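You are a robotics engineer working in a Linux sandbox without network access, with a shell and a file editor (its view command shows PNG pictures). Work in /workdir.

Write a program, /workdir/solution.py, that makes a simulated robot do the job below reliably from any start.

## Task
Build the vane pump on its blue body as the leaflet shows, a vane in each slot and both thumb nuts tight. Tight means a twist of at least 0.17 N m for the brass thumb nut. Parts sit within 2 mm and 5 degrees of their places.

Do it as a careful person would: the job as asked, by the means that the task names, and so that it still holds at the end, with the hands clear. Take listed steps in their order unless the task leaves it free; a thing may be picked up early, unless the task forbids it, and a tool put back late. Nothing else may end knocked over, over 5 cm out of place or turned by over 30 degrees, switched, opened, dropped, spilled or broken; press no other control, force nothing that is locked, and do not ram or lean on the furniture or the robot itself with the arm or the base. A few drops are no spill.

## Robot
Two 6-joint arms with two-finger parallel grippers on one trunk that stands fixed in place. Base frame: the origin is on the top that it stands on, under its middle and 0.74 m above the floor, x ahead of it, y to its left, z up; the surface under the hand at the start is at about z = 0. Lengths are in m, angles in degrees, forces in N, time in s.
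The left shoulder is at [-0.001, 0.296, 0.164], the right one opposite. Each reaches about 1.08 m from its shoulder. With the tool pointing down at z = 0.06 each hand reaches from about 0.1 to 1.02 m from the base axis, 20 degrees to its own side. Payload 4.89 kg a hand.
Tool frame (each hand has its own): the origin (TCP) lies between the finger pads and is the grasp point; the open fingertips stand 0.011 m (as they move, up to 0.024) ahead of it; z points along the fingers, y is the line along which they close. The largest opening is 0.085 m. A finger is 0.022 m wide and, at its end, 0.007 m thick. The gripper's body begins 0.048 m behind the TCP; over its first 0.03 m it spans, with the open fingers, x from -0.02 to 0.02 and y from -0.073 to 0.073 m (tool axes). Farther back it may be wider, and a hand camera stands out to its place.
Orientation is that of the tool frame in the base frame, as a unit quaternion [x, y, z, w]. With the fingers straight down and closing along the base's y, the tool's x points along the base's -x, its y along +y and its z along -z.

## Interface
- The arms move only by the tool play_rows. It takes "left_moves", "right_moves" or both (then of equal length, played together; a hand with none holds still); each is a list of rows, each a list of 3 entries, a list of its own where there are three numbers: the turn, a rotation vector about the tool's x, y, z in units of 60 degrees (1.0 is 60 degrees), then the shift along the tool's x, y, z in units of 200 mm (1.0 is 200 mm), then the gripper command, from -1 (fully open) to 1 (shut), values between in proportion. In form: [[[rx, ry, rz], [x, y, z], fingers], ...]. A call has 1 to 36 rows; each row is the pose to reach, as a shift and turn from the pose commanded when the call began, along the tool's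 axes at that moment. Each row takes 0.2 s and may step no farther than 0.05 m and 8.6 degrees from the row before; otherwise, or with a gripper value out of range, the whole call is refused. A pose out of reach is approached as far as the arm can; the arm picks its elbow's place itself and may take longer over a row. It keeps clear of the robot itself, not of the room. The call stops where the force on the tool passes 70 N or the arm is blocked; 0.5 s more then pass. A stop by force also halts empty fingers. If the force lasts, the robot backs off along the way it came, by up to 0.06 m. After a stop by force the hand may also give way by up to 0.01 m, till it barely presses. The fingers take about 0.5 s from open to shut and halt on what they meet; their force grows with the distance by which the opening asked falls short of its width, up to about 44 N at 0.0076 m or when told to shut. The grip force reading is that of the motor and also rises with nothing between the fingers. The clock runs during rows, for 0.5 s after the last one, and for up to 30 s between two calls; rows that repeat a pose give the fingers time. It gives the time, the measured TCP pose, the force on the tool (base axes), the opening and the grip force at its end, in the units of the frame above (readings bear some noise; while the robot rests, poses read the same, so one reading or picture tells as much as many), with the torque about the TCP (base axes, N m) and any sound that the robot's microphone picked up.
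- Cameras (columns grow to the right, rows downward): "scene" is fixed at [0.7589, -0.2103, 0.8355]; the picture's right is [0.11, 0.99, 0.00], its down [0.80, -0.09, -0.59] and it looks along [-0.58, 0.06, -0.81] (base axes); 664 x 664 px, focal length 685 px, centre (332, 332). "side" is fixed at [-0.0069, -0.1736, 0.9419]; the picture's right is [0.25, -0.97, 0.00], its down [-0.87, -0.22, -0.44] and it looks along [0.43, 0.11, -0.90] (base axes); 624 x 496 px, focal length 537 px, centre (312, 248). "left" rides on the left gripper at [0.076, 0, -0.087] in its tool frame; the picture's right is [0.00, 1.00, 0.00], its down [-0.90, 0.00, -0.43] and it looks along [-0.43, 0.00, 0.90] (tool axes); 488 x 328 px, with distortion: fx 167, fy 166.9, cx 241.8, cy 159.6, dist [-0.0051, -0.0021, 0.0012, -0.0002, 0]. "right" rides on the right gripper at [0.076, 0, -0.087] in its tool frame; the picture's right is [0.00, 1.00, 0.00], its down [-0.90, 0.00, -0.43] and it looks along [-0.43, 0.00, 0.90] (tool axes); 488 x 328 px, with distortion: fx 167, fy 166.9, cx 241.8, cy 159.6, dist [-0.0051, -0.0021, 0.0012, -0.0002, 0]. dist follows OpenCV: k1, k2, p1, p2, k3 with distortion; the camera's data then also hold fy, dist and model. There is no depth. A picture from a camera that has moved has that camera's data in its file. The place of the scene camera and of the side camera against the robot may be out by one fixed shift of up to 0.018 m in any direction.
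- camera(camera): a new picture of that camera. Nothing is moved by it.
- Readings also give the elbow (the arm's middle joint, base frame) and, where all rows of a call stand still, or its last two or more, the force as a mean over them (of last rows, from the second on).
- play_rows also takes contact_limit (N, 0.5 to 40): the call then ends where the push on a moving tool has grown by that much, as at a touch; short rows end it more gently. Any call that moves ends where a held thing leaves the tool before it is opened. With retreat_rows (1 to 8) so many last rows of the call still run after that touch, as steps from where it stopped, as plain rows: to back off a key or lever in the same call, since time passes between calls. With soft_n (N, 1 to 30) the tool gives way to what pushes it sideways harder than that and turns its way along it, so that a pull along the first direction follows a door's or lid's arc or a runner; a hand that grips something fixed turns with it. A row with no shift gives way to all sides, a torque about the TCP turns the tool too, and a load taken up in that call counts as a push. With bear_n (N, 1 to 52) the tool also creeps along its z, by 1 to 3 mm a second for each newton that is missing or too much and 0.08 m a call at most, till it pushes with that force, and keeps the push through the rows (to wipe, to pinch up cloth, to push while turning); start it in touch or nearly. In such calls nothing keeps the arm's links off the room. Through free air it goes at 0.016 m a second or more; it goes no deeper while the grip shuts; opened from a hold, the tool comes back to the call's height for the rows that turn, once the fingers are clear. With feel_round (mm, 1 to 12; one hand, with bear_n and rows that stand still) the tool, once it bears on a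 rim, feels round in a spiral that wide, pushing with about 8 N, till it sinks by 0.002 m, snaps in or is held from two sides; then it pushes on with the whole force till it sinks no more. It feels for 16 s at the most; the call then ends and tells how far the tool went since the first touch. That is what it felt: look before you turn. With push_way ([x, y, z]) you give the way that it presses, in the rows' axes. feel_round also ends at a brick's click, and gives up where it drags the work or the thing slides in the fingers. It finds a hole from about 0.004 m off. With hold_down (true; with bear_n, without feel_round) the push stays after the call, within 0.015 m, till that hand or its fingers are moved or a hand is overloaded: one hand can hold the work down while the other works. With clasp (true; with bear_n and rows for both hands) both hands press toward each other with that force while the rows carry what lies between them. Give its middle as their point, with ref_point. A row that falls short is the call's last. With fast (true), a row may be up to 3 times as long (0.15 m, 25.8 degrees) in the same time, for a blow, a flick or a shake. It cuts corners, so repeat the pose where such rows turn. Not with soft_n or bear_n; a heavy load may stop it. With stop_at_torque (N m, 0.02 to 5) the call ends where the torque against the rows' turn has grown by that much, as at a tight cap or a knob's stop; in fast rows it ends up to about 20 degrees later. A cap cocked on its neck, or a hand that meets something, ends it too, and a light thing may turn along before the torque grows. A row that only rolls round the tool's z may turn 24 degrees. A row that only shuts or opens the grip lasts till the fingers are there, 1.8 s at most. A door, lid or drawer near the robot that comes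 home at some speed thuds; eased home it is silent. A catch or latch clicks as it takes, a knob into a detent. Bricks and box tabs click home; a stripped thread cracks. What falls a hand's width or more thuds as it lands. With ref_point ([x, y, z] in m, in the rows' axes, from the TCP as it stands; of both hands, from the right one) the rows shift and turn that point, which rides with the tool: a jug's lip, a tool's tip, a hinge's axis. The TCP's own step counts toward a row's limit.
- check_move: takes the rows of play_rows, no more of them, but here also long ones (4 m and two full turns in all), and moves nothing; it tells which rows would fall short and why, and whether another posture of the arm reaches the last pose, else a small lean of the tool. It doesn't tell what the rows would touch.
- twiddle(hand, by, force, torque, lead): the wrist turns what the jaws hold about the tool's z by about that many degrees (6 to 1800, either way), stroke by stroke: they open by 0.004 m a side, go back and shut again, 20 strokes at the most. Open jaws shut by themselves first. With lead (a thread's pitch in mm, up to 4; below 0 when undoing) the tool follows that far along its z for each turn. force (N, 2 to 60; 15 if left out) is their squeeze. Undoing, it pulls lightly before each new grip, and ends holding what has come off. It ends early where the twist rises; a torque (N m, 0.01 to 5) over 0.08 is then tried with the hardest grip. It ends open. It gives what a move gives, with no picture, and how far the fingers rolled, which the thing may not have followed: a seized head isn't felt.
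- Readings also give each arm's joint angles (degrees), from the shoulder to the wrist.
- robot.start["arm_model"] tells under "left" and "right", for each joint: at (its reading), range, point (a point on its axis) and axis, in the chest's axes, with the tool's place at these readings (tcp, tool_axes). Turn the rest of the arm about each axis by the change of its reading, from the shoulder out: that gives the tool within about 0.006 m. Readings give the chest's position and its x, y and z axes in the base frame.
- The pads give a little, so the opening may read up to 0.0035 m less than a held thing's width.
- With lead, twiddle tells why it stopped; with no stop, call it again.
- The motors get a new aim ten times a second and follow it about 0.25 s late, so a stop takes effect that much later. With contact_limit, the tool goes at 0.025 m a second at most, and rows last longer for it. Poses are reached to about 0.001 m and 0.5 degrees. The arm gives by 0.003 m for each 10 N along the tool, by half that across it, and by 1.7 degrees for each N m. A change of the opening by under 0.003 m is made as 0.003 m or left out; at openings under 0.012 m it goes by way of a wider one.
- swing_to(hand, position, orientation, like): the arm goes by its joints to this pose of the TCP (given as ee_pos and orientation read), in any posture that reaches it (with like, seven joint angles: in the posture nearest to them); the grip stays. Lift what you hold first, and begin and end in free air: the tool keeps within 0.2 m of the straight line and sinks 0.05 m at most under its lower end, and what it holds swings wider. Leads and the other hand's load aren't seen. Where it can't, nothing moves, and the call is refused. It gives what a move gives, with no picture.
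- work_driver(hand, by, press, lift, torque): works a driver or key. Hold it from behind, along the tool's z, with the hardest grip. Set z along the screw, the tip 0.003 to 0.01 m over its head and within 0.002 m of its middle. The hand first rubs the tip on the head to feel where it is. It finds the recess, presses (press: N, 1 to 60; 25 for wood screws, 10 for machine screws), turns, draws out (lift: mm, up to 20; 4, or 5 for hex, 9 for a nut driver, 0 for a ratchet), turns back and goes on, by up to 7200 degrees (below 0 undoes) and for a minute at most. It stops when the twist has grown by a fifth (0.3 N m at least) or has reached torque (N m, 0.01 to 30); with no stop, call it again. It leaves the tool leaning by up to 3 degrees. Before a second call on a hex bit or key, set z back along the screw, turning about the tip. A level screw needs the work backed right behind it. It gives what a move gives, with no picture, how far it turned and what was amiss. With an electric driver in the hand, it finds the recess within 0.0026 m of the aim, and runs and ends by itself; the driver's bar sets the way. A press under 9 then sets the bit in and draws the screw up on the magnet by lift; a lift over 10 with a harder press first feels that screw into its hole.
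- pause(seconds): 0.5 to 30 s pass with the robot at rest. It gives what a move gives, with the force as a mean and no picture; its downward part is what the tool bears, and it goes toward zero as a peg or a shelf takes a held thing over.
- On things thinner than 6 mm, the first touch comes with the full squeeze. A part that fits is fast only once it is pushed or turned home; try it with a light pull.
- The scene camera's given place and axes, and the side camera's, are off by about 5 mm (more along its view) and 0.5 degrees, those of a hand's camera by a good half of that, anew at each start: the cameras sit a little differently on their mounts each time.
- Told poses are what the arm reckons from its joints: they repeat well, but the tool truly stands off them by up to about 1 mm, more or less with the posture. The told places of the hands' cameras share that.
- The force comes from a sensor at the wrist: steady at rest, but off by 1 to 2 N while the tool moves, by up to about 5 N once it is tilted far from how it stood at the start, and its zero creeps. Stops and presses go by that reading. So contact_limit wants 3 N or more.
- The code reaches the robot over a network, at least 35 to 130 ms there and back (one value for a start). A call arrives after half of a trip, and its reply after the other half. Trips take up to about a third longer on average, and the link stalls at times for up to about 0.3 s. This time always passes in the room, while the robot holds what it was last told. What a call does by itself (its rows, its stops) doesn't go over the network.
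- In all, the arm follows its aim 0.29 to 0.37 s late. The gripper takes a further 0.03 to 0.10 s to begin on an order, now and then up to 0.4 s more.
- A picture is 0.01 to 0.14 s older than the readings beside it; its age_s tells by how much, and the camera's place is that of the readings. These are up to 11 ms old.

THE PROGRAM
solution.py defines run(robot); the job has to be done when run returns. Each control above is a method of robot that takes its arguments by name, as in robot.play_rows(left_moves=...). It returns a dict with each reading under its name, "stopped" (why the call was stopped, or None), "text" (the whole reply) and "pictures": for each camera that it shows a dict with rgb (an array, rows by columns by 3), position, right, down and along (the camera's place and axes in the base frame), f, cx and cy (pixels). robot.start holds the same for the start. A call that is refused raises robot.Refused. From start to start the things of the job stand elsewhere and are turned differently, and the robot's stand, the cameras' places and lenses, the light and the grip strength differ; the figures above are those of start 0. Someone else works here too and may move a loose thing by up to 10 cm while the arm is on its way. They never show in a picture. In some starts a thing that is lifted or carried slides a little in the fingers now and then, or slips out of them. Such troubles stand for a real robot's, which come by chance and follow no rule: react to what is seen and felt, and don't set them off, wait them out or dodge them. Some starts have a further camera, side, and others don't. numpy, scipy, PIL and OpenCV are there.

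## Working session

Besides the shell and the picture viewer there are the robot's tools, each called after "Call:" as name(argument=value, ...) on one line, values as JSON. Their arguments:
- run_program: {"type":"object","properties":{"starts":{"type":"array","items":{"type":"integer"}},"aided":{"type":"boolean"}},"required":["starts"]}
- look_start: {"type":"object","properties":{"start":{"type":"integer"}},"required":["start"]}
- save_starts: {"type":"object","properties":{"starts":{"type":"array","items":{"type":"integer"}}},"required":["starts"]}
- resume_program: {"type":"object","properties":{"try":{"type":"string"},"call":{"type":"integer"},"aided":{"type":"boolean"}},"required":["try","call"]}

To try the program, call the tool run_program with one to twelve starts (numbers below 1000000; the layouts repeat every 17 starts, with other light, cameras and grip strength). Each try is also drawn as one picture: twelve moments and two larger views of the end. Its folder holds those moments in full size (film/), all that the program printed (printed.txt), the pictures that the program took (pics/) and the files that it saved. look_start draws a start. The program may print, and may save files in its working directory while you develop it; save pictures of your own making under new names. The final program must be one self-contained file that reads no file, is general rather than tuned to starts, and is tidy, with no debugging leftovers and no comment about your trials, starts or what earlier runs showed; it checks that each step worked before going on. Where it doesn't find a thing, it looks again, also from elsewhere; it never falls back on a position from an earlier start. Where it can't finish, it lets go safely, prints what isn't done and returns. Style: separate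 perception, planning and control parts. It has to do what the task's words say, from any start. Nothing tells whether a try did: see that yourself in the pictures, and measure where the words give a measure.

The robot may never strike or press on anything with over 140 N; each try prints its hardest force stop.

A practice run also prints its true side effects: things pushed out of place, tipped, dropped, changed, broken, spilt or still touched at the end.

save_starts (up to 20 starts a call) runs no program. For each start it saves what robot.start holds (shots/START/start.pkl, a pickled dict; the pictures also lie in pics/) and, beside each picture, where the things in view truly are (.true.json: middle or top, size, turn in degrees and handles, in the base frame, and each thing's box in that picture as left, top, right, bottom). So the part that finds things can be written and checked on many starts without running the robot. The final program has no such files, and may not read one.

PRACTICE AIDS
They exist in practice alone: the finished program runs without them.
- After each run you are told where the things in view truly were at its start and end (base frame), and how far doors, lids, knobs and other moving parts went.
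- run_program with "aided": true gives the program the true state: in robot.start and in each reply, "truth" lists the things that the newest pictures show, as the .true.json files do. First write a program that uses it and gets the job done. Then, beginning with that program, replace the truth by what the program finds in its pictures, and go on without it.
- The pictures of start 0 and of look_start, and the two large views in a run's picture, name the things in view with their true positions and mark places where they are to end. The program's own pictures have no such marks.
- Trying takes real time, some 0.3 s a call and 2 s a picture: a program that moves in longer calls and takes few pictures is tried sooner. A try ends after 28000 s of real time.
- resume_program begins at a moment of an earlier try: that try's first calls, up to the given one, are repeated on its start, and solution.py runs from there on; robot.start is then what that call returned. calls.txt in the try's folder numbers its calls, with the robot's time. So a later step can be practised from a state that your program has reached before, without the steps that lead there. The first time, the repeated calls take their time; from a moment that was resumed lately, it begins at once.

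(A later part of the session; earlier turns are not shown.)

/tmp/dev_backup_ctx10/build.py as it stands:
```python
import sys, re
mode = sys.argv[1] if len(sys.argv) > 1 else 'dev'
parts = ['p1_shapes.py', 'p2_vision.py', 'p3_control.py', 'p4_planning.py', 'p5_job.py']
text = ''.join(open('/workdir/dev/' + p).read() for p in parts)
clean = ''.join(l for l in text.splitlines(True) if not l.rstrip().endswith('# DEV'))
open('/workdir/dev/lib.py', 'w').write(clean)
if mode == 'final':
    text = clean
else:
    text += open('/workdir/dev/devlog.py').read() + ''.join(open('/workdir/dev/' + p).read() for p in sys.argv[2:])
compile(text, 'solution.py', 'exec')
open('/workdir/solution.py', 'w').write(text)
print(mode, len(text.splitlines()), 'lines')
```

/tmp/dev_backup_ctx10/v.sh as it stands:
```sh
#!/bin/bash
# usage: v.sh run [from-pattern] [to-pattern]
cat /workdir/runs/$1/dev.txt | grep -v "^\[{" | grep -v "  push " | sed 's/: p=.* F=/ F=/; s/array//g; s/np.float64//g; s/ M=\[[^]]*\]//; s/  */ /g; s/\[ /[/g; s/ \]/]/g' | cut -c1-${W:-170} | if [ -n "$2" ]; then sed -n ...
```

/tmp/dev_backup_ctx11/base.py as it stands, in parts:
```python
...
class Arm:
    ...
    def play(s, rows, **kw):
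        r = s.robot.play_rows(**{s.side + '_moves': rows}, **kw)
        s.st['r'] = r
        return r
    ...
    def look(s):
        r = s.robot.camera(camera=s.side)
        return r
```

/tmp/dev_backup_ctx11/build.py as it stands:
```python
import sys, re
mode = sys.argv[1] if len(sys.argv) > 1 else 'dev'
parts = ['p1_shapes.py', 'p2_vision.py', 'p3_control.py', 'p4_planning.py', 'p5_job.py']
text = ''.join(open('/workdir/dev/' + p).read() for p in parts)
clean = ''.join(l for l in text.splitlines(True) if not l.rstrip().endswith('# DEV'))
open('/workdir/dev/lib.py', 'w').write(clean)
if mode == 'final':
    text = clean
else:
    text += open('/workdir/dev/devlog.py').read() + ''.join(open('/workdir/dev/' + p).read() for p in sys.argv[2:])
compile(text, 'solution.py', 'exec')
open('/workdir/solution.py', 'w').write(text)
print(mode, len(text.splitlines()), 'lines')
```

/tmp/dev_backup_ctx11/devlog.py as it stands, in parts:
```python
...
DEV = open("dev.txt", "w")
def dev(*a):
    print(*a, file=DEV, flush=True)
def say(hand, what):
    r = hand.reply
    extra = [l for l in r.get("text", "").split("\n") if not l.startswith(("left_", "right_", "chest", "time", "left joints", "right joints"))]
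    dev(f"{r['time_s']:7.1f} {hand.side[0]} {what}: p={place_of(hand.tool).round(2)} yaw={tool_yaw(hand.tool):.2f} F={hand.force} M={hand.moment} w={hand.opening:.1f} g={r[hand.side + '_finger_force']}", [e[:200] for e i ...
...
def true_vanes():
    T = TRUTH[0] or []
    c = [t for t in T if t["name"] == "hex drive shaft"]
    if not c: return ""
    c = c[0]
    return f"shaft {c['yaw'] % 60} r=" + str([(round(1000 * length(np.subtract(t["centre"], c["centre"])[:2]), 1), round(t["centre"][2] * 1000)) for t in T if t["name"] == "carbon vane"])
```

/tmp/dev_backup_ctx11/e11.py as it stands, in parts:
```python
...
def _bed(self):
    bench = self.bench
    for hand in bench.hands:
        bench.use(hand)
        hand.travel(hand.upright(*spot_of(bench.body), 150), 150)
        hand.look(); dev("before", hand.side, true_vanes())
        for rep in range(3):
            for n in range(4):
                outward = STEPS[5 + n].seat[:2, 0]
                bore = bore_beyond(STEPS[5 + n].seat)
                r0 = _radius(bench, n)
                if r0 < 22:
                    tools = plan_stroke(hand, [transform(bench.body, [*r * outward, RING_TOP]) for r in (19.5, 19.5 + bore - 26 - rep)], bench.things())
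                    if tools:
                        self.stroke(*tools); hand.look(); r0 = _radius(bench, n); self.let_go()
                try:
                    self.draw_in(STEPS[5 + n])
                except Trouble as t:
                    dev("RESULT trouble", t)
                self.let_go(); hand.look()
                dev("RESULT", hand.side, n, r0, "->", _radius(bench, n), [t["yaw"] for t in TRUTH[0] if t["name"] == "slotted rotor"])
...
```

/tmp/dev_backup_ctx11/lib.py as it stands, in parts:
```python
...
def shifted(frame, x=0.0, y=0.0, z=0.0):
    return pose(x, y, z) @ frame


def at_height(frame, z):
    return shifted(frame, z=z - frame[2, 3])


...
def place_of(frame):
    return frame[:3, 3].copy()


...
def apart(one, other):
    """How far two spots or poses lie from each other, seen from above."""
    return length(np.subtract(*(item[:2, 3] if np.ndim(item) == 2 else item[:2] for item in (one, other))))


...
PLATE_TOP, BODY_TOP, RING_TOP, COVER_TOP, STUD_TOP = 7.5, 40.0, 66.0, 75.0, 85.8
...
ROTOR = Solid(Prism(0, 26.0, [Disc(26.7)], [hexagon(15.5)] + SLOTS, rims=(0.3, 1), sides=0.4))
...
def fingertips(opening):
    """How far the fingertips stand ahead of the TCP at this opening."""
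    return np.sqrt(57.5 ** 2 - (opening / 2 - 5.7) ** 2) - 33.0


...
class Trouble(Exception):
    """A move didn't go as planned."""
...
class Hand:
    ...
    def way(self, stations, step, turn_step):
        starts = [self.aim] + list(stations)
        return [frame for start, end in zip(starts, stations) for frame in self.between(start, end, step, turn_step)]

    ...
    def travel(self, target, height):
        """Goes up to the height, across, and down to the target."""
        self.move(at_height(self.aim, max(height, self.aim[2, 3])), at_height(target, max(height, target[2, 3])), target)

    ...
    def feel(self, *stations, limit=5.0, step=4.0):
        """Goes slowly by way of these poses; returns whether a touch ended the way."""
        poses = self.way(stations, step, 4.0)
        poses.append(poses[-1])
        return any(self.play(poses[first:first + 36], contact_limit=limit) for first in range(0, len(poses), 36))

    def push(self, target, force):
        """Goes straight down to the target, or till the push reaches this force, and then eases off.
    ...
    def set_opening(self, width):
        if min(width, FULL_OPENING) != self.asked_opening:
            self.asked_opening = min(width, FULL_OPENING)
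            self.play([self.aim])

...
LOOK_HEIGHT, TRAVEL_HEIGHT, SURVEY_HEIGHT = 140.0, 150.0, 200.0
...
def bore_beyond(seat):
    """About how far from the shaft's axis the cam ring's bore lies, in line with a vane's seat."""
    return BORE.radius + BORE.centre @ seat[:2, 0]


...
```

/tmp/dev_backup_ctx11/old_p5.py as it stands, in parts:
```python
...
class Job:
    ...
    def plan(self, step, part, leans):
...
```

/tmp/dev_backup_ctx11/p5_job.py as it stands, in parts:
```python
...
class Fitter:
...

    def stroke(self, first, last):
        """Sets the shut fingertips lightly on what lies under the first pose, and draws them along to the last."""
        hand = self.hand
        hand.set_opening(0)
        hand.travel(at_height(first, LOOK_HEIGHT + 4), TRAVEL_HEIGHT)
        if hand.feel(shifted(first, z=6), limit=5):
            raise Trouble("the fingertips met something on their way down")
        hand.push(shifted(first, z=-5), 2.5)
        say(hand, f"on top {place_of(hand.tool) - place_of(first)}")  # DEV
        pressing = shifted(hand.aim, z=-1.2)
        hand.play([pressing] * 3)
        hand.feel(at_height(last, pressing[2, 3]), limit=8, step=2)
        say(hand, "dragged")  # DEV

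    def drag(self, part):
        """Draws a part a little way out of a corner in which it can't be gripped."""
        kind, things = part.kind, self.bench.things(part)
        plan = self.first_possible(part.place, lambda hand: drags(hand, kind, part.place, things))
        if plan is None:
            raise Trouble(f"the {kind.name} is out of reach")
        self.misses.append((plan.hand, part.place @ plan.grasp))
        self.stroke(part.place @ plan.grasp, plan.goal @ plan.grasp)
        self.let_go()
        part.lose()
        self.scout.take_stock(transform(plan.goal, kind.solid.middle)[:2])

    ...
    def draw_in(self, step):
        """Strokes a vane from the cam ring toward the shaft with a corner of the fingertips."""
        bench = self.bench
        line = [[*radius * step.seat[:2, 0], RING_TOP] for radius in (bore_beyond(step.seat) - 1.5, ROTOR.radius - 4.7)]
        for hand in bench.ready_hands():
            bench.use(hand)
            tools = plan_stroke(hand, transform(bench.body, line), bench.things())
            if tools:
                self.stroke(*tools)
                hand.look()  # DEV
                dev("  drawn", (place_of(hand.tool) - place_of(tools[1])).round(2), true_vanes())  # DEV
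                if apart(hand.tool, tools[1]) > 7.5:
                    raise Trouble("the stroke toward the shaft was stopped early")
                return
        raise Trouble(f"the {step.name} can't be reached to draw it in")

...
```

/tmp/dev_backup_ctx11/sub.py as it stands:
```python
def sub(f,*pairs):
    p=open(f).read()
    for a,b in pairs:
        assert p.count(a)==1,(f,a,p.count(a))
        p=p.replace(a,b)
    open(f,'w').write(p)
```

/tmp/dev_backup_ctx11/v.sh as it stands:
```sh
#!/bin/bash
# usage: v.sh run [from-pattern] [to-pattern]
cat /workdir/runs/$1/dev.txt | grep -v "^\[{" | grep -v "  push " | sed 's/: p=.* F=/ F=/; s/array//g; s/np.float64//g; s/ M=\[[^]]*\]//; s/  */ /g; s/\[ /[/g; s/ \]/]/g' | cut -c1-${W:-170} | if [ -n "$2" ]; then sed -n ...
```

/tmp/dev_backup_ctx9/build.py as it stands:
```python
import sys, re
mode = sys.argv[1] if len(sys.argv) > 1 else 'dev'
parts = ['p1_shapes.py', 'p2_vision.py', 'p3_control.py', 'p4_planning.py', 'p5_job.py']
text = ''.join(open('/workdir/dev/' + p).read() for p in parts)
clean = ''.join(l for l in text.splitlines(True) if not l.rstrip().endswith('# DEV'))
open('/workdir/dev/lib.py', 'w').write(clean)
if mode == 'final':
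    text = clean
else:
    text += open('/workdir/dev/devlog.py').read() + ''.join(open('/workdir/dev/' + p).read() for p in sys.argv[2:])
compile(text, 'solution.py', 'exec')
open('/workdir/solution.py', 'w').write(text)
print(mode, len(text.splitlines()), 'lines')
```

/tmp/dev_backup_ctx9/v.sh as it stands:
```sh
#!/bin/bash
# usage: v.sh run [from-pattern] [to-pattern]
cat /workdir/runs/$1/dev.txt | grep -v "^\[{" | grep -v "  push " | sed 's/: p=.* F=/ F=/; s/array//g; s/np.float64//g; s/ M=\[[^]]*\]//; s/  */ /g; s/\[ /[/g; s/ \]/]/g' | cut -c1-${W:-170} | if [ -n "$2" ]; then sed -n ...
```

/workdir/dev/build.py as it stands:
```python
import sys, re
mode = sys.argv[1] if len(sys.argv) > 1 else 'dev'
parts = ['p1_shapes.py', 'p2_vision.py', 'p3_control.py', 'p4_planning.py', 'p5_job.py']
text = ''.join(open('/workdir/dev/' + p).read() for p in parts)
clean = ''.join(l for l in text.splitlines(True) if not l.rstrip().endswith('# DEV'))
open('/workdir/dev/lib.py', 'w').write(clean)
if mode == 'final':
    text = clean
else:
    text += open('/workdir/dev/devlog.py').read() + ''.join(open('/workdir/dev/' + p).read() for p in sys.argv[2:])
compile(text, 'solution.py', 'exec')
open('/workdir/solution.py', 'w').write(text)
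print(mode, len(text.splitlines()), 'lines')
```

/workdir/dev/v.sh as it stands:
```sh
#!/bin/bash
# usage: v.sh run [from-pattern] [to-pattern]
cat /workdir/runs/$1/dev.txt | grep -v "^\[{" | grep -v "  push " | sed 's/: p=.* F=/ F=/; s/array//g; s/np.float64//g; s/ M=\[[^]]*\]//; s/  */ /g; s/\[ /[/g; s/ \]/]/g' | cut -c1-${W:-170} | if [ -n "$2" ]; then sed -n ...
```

```bash
cd /workdir/dev && cat > /tmp/ed3.py <<'EOF'
from sub import sub
sub('p5_job.py',
 ('''    def stroke(self, first, last):
        """Sets the shut fingertips lightly on what lies under the first pose, and draws them along to the last."""
        hand = self.hand
        hand.set_opening(0)
        hand.travel(at_height(first, LOOK_HEIGHT + 4), TRAVEL_HEIGHT)
        if hand.feel(shifted(first, z=6), limit=5):
            raise Trouble("the fingertips met something on their way down")
        hand.push(shifted(first, z=-5), 2.5)
        say(hand, f"on top {place_of(hand.tool) - place_of(first)}")  # DEV
        pressing = shifted(hand.aim, z=-1.2)
        hand.play([pressing] * 3)
        hand.feel(at_height(last, pressing[2, 3]), limit=8, step=2)
        say(hand, "dragged")  # DEV
''','''    def touch_down(self, tool):
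        """Sets the shut fingertips lightly on what lies under this pose; returns the height that keeps them on it."""
        hand = self.hand
        hand.set_opening(0)
        hand.travel(at_height(tool, LOOK_HEIGHT + 4), TRAVEL_HEIGHT)
        if hand.feel(shifted(tool, z=6), limit=5):
            raise Trouble("the fingertips met something on their way down")
        hand.push(shifted(tool, z=-5), 2.5)
        say(hand, f"on top {place_of(hand.tool) - place_of(tool)}")  # DEV
        pressing = shifted(hand.aim, z=-1.2)
        hand.play([pressing] * 3)
        return pressing[2, 3]
'''),
 ('''        self.stroke(part.place @ plan.grasp, plan.goal @ plan.grasp)
''','''        height = self.touch_down(part.place @ plan.grasp)
        plan.hand.feel(at_height(plan.goal @ plan.grasp, height), limit=8, step=2)
'''),
 ('''        """Strokes a vane from the cam ring toward the shaft with a corner of the fingertips."""
        bench = self.bench
        line = [[*radius * step.seat[:2, 0], RING_TOP] for radius in (bore_beyond(step.seat) - 1.5, ROTOR.radius - 4.7)]
''','''        """Strokes a vane from the cam ring toward the shaft with a corner of the fingertips.

        The corner lifts off on its way over the rotor's rim, for a hand that stops and backs off takes the vane along.
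        """
        bench = self.bench
        radii = bore_beyond(step.seat) - 1.5, ROTOR.radius - 1.2, ROTOR.radius - 4.7
        line = [[*radius * step.seat[:2, 0], RING_TOP] for radius in radii]
'''),
 ('''                self.stroke(*tools)
                hand.look()  # DEV
                dev("  drawn", (place_of(hand.tool) - place_of(tools[1])).round(2), true_vanes())  # DEV
                if apart(hand.tool, tools[1]) > 7.5:
                    raise Trouble("the stroke toward the shaft was stopped early")
''','''                first, rim, last = tools
                height = self.touch_down(first)
                stopped = hand.play(hand.way([at_height(rim, height), at_height(last, height + 3.5)], 1.2, 4.0))
                say(hand, "stroked")  # DEV
                hand.look()  # DEV
                dev("  drawn", (place_of(hand.tool) - place_of(last)).round(2), true_vanes())  # DEV
                if stopped or apart(hand.tool, last) > 3:
                    raise Trouble("the stroke toward the shaft was held up")
'''))
sub('e11.py',
 ('for rep in range(3):','for rep in range(5):'),
 ('if r0 < 22:','if r0 < 22 and rep in (1, 3):'),
 ('19.5 + bore - 26 - rep)','19.5 + bore - 25.5 - rep / 2)'),
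 ('self.stroke(*tools); hand.look()','h = self.touch_down(tools[0]); hand.feel(at_height(tools[1], h), limit=8, step=2); hand.look()'))
EOF
PYTHONPATH=. python /tmp/ed3.py && sed -i '$d' e10a.py && echo "DONE, TRAIL, BODY_AT = 11, (420., 5.), pose(240, -45, 0, -90)" >> e10a.py && python build.py dev e10a.py e11.py
```

```text
dev 2365 lines
```

Call:
resume_program(try="050_start112", call=603, aided=true)

```text
start 112: the program ran to its end; ended at 2324 s after 867 calls; force stops 0; side effects: none; picture: runs/054_start112/film.png
truly, at the start (base frame, m): pump dowel middle [0.214, -0.191, 0.029], turned -154.0 degrees; pump dowel middle [0.256, -0.278, 0.029], turned -154.0 degrees; hex drive shaft middle [0.235, -0.234, 0.053], turned -64.0 degrees; slotted rotor middle [0.377, -0.002, 0.013], turned -155.0 degrees; carbon vane middle [0.137, -0.228, 0.018], turned -64.0 degrees; carbon vane middle [0.158, -0.272, 0.018], turned -64.0 degrees; carbon vane middle [0.171, -0.212, 0.018], turned -64.0 degrees; carbon vane middle [0.192, -0.255, 0.018], turned -64.0 degrees; carbon vane middle [0.213, -0.298, 0.018], turned -64.0 degrees; black cam ring middle [0.18, 0.117, 0.013], turned 64.0 degrees; pump cover middle [0.355, 0.245, 0.013], turned 94.0 degrees; brass thumb nut middle [0.388, -0.151, 0.011], turned -51.0 degrees; brass thumb nut middle [0.329, -0.116, 0.011], turned 126.0 degrees; change gear leaflet middle [0.539, -0.685, 0.133], turned -90.0 degrees; vane pump leaflet middle [0.563, 0.074, 0.133], turned -88.0 degrees; brown fiber gear middle [0.3, -0.53, 0.006], turned -88.0 degrees
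truly, at the end (base frame, m): pump dowel middle [0.283, -0.029, 0.05], turned 152.0 degrees; pump dowel middle [0.203, -0.071, 0.05], turned -54.0 degrees; hex drive shaft middle [0.24, -0.045, 0.056], turned -31.0 degrees; slotted rotor middle [0.24, -0.046, 0.053], turned -91.0 degrees; carbon vane middle [0.257, -0.036, 0.053], turned 29.0 degrees; carbon vane middle [0.24, -0.026, 0.053], turned -91.0 degrees; carbon vane middle [0.223, -0.035, 0.053], turned -31.0 degrees; carbon vane middle [0.239, -0.065, 0.053], turned -91.0 degrees; carbon vane middle [0.256, -0.055, 0.053], turned -31.0 degrees; carbon vane middle [0.222, -0.055, 0.053], turned -151.0 degrees; black cam ring middle [0.242, -0.045, 0.053], turned -90.0 degrees; pump cover middle [0.355, 0.245, 0.013], turned 94.0 degrees; brass thumb nut middle [0.388, -0.151, 0.011], turned -51.0 degrees; brass thumb nut middle [0.329, -0.116, 0.011], turned 126.0 degrees; vane holder middle [0.199, -0.252, 0.007], turned -64.0 degrees; vane pump leaflet middle [0.563, 0.074, 0.133], turned -88.0 degrees
fitted
```

```bash
cd /workdir/dev && cp final_v1.py ../solution.py; R=$(ls ../runs | tail -1); echo $R; grep RESULT ../runs/$R/dev.txt | sed 's/RESULT //' | tr '\n' ';'; echo; W=90 ./v.sh $R | grep stroked | sed 's/.*F=//; s/ w=.*//' | tr '\n' ' '
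```

```text
054_start112
left 0 21.0 -> 19.0 [-90.0];left 1 19.7 -> 18.4 [-90.0];left 2 19.7 -> 19.2 [-90.0];left 3 20.0 -> 20.0 [-90.0];left 0 22.0 -> 20.0 [-90.0];left 1 23.3 -> 19.7 [-91.0];left 2 24.2 -> 19.2 [-91.0];left 3 22.0 -> 20.0 [-92.0];left 0 19.0 -> 19.0 [-92.0];left 1 18.9 -> 19.7 [-92.0];left 2 20.1 -> 19.2 [-92.0];left 3 20.0 -> 20.0 [-92.0];left 0 21.0 -> 19.0 [-91.0];left 1 23.3 -> 19.7 [-92.0];left 2 22.8 -> 20.1 [-92.0];left 3 21.0 -> 20.0 [-93.0];left 0 19.0 -> 19.0 [-93.0];left 1 19.4 -> 19.7 [-93.0];left 2 20.1 -> 19.2 [-93.0];left 3 20.0 -> 21.0 [-93.0];right 0 19.0 -> 20.0 [-93.0];right 1 19.4 -> 19.4 [-93.0];right 2 18.7 -> 20.1 [-93.0];right 3 20.0 -> 20.0 [-93.0];right 0 22.0 -> 20.0 [-93.0];right 1 19.4 -> 18.9 [-92.0];right 2 24.6 -> 20.1 [-92.0];right 3 21.0 -> 20.0 [-93.0];right 0 19.0 -> 20.0 [-92.0];right 1 19.4 -> 19.4 [-92.0];right 2 18.7 -> 20.1 [-92.0];right 3 20.0 -> 20.0 [-92.0];right 0 23.0 -> 20.0 [-92.0];right 1 22.5 -> 19.7 [-91.0];right 2 23.7 -> 20.1 [-92.0];right 3 21.0 -> 20.0 [-92.0];right 0 19.0 -> 19.0 [-92.0];right 1 18.9 -> 18.9 [-92.0];right 2 19.2 -> 20.1 [-91.0];right 3 20.0 -> 20.0 [-91.0];
[1.3 -0.9 -0.5] [1.6 -0.5 -0.2] [0.7 -0.6 0.2] [0.7 -0.1 0.4] [1.4 -1.4 0.] [2.1 -0.3 -0.4] [0.9 -0.5 -0.3] [1. -0.2 0.6] [1.3 -0.8 -0.7] [2. -0.3 -0.8] [0.3 -0.8 -0.1] [0.9 0. 0.5] [1.8 -0.9 -0.7] [2. -0.1 -0.6] [0.5 -0.3 -0.3] [0.8 0. 0.1] [1.4 -0.8 -1.2] [1.6 -0.4 -1.2] [0.7 -0.8 -0.5] [0.7 0. 0.3] [-0.7 -0.5 0.4] [-0.8 -0.4 1.] [-0.9 -0.7 0.7] [-0.4 -0.3 0.] [-0.4 -0.7 0.7] [-0.6 -0.5 0.5] [-1. -0.8 0.6] [-1.1 0. 0.4] [-0.9 -0.6 0.5] [-0.6 -0.5 0.8] [-0.3 -0.2 0.7] [-0.5 -0.3 0.8] [-0.6 -0.8 0.3] [-0.6 -0.6 -0.2] [0.1 -0.4 0.1] [0.2 -0.4 0.3] [-0.1 -1. 0.3] [-0.5 -0.5 0.7] [0. -1. 0.8] [0.1 -0.4 0.3] 
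```

```bash
cd /workdir/dev && python build.py final && cp ../solution.py final_v2.py && diff final_v1.py final_v2.py; grep -n "dev(\|say(\|DEV\|true_\|truth\|traceback\|open(" ../solution.py; awk 'length>124' ../solution.py
```

```text
final 2164 lines
1895,1896c1895,1896
<     def stroke(self, first, last):
<         """Sets the shut fingertips lightly on what lies under the first pose, and draws them along to the last."""
---
>     def touch_down(self, tool):
>         """Sets the shut fingertips lightly on what lies under this pose; returns the height that keeps them on it."""
1899,1900c1899,1900
<         hand.travel(at_height(first, LOOK_HEIGHT + 4), TRAVEL_HEIGHT)
<         if hand.feel(shifted(first, z=6), limit=5):
---
>         hand.travel(at_height(tool, LOOK_HEIGHT + 4), TRAVEL_HEIGHT)
>         if hand.feel(shifted(tool, z=6), limit=5):
1902c1902
<         hand.push(shifted(first, z=-5), 2.5)
---
>         hand.push(shifted(tool, z=-5), 2.5)
1905c1905
<         hand.feel(at_height(last, pressing[2, 3]), limit=8, step=2)
---
>         return pressing[2, 3]
1914c1914,1915
<         self.stroke(part.place @ plan.grasp, plan.goal @ plan.grasp)
---
>         height = self.touch_down(part.place @ plan.grasp)
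>         plan.hand.feel(at_height(plan.goal @ plan.grasp, height), limit=8, step=2)
2056c2057,2060
<         """Strokes a vane from the cam ring toward the shaft with a corner of the fingertips."""
---
>         """Strokes a vane from the cam ring toward the shaft with a corner of the fingertips.
> 
>         The corner lifts off on its way over the rotor's rim, for a hand that stops and backs off takes the vane along.
>         """
2058c2062,2063
<         line = [[*radius * step.seat[:2, 0], RING_TOP] for radius in (bore_beyond(step.seat) - 1.5, ROTOR.radius - 4.7)]
---
>         radii = bore_beyond(step.seat) - 1.5, ROTOR.radius - 1.2, ROTOR.radius - 4.7
>         line = [[*radius * step.seat[:2, 0], RING_TOP] for radius in radii]
2063,2065c2068,2072
<                 self.stroke(*tools)
<                 if apart(hand.tool, tools[1]) > 7.5:
<                     raise Trouble("the stroke toward the shaft was stopped early")
---
>                 first, rim, last = tools
>                 height = self.touch_down(first)
>                 stopped = hand.play(hand.way([at_height(rim, height), at_height(last, height + 3.5)], 1.2, 4.0))
>                 if stopped or apart(hand.tool, last) > 3:
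>                     raise Trouble("the stroke toward the shaft was held up")
        plan = self.first_possible(under_top, lambda hand: straightenings(hand, kind, under_top, upright, bench.things(part)))
```

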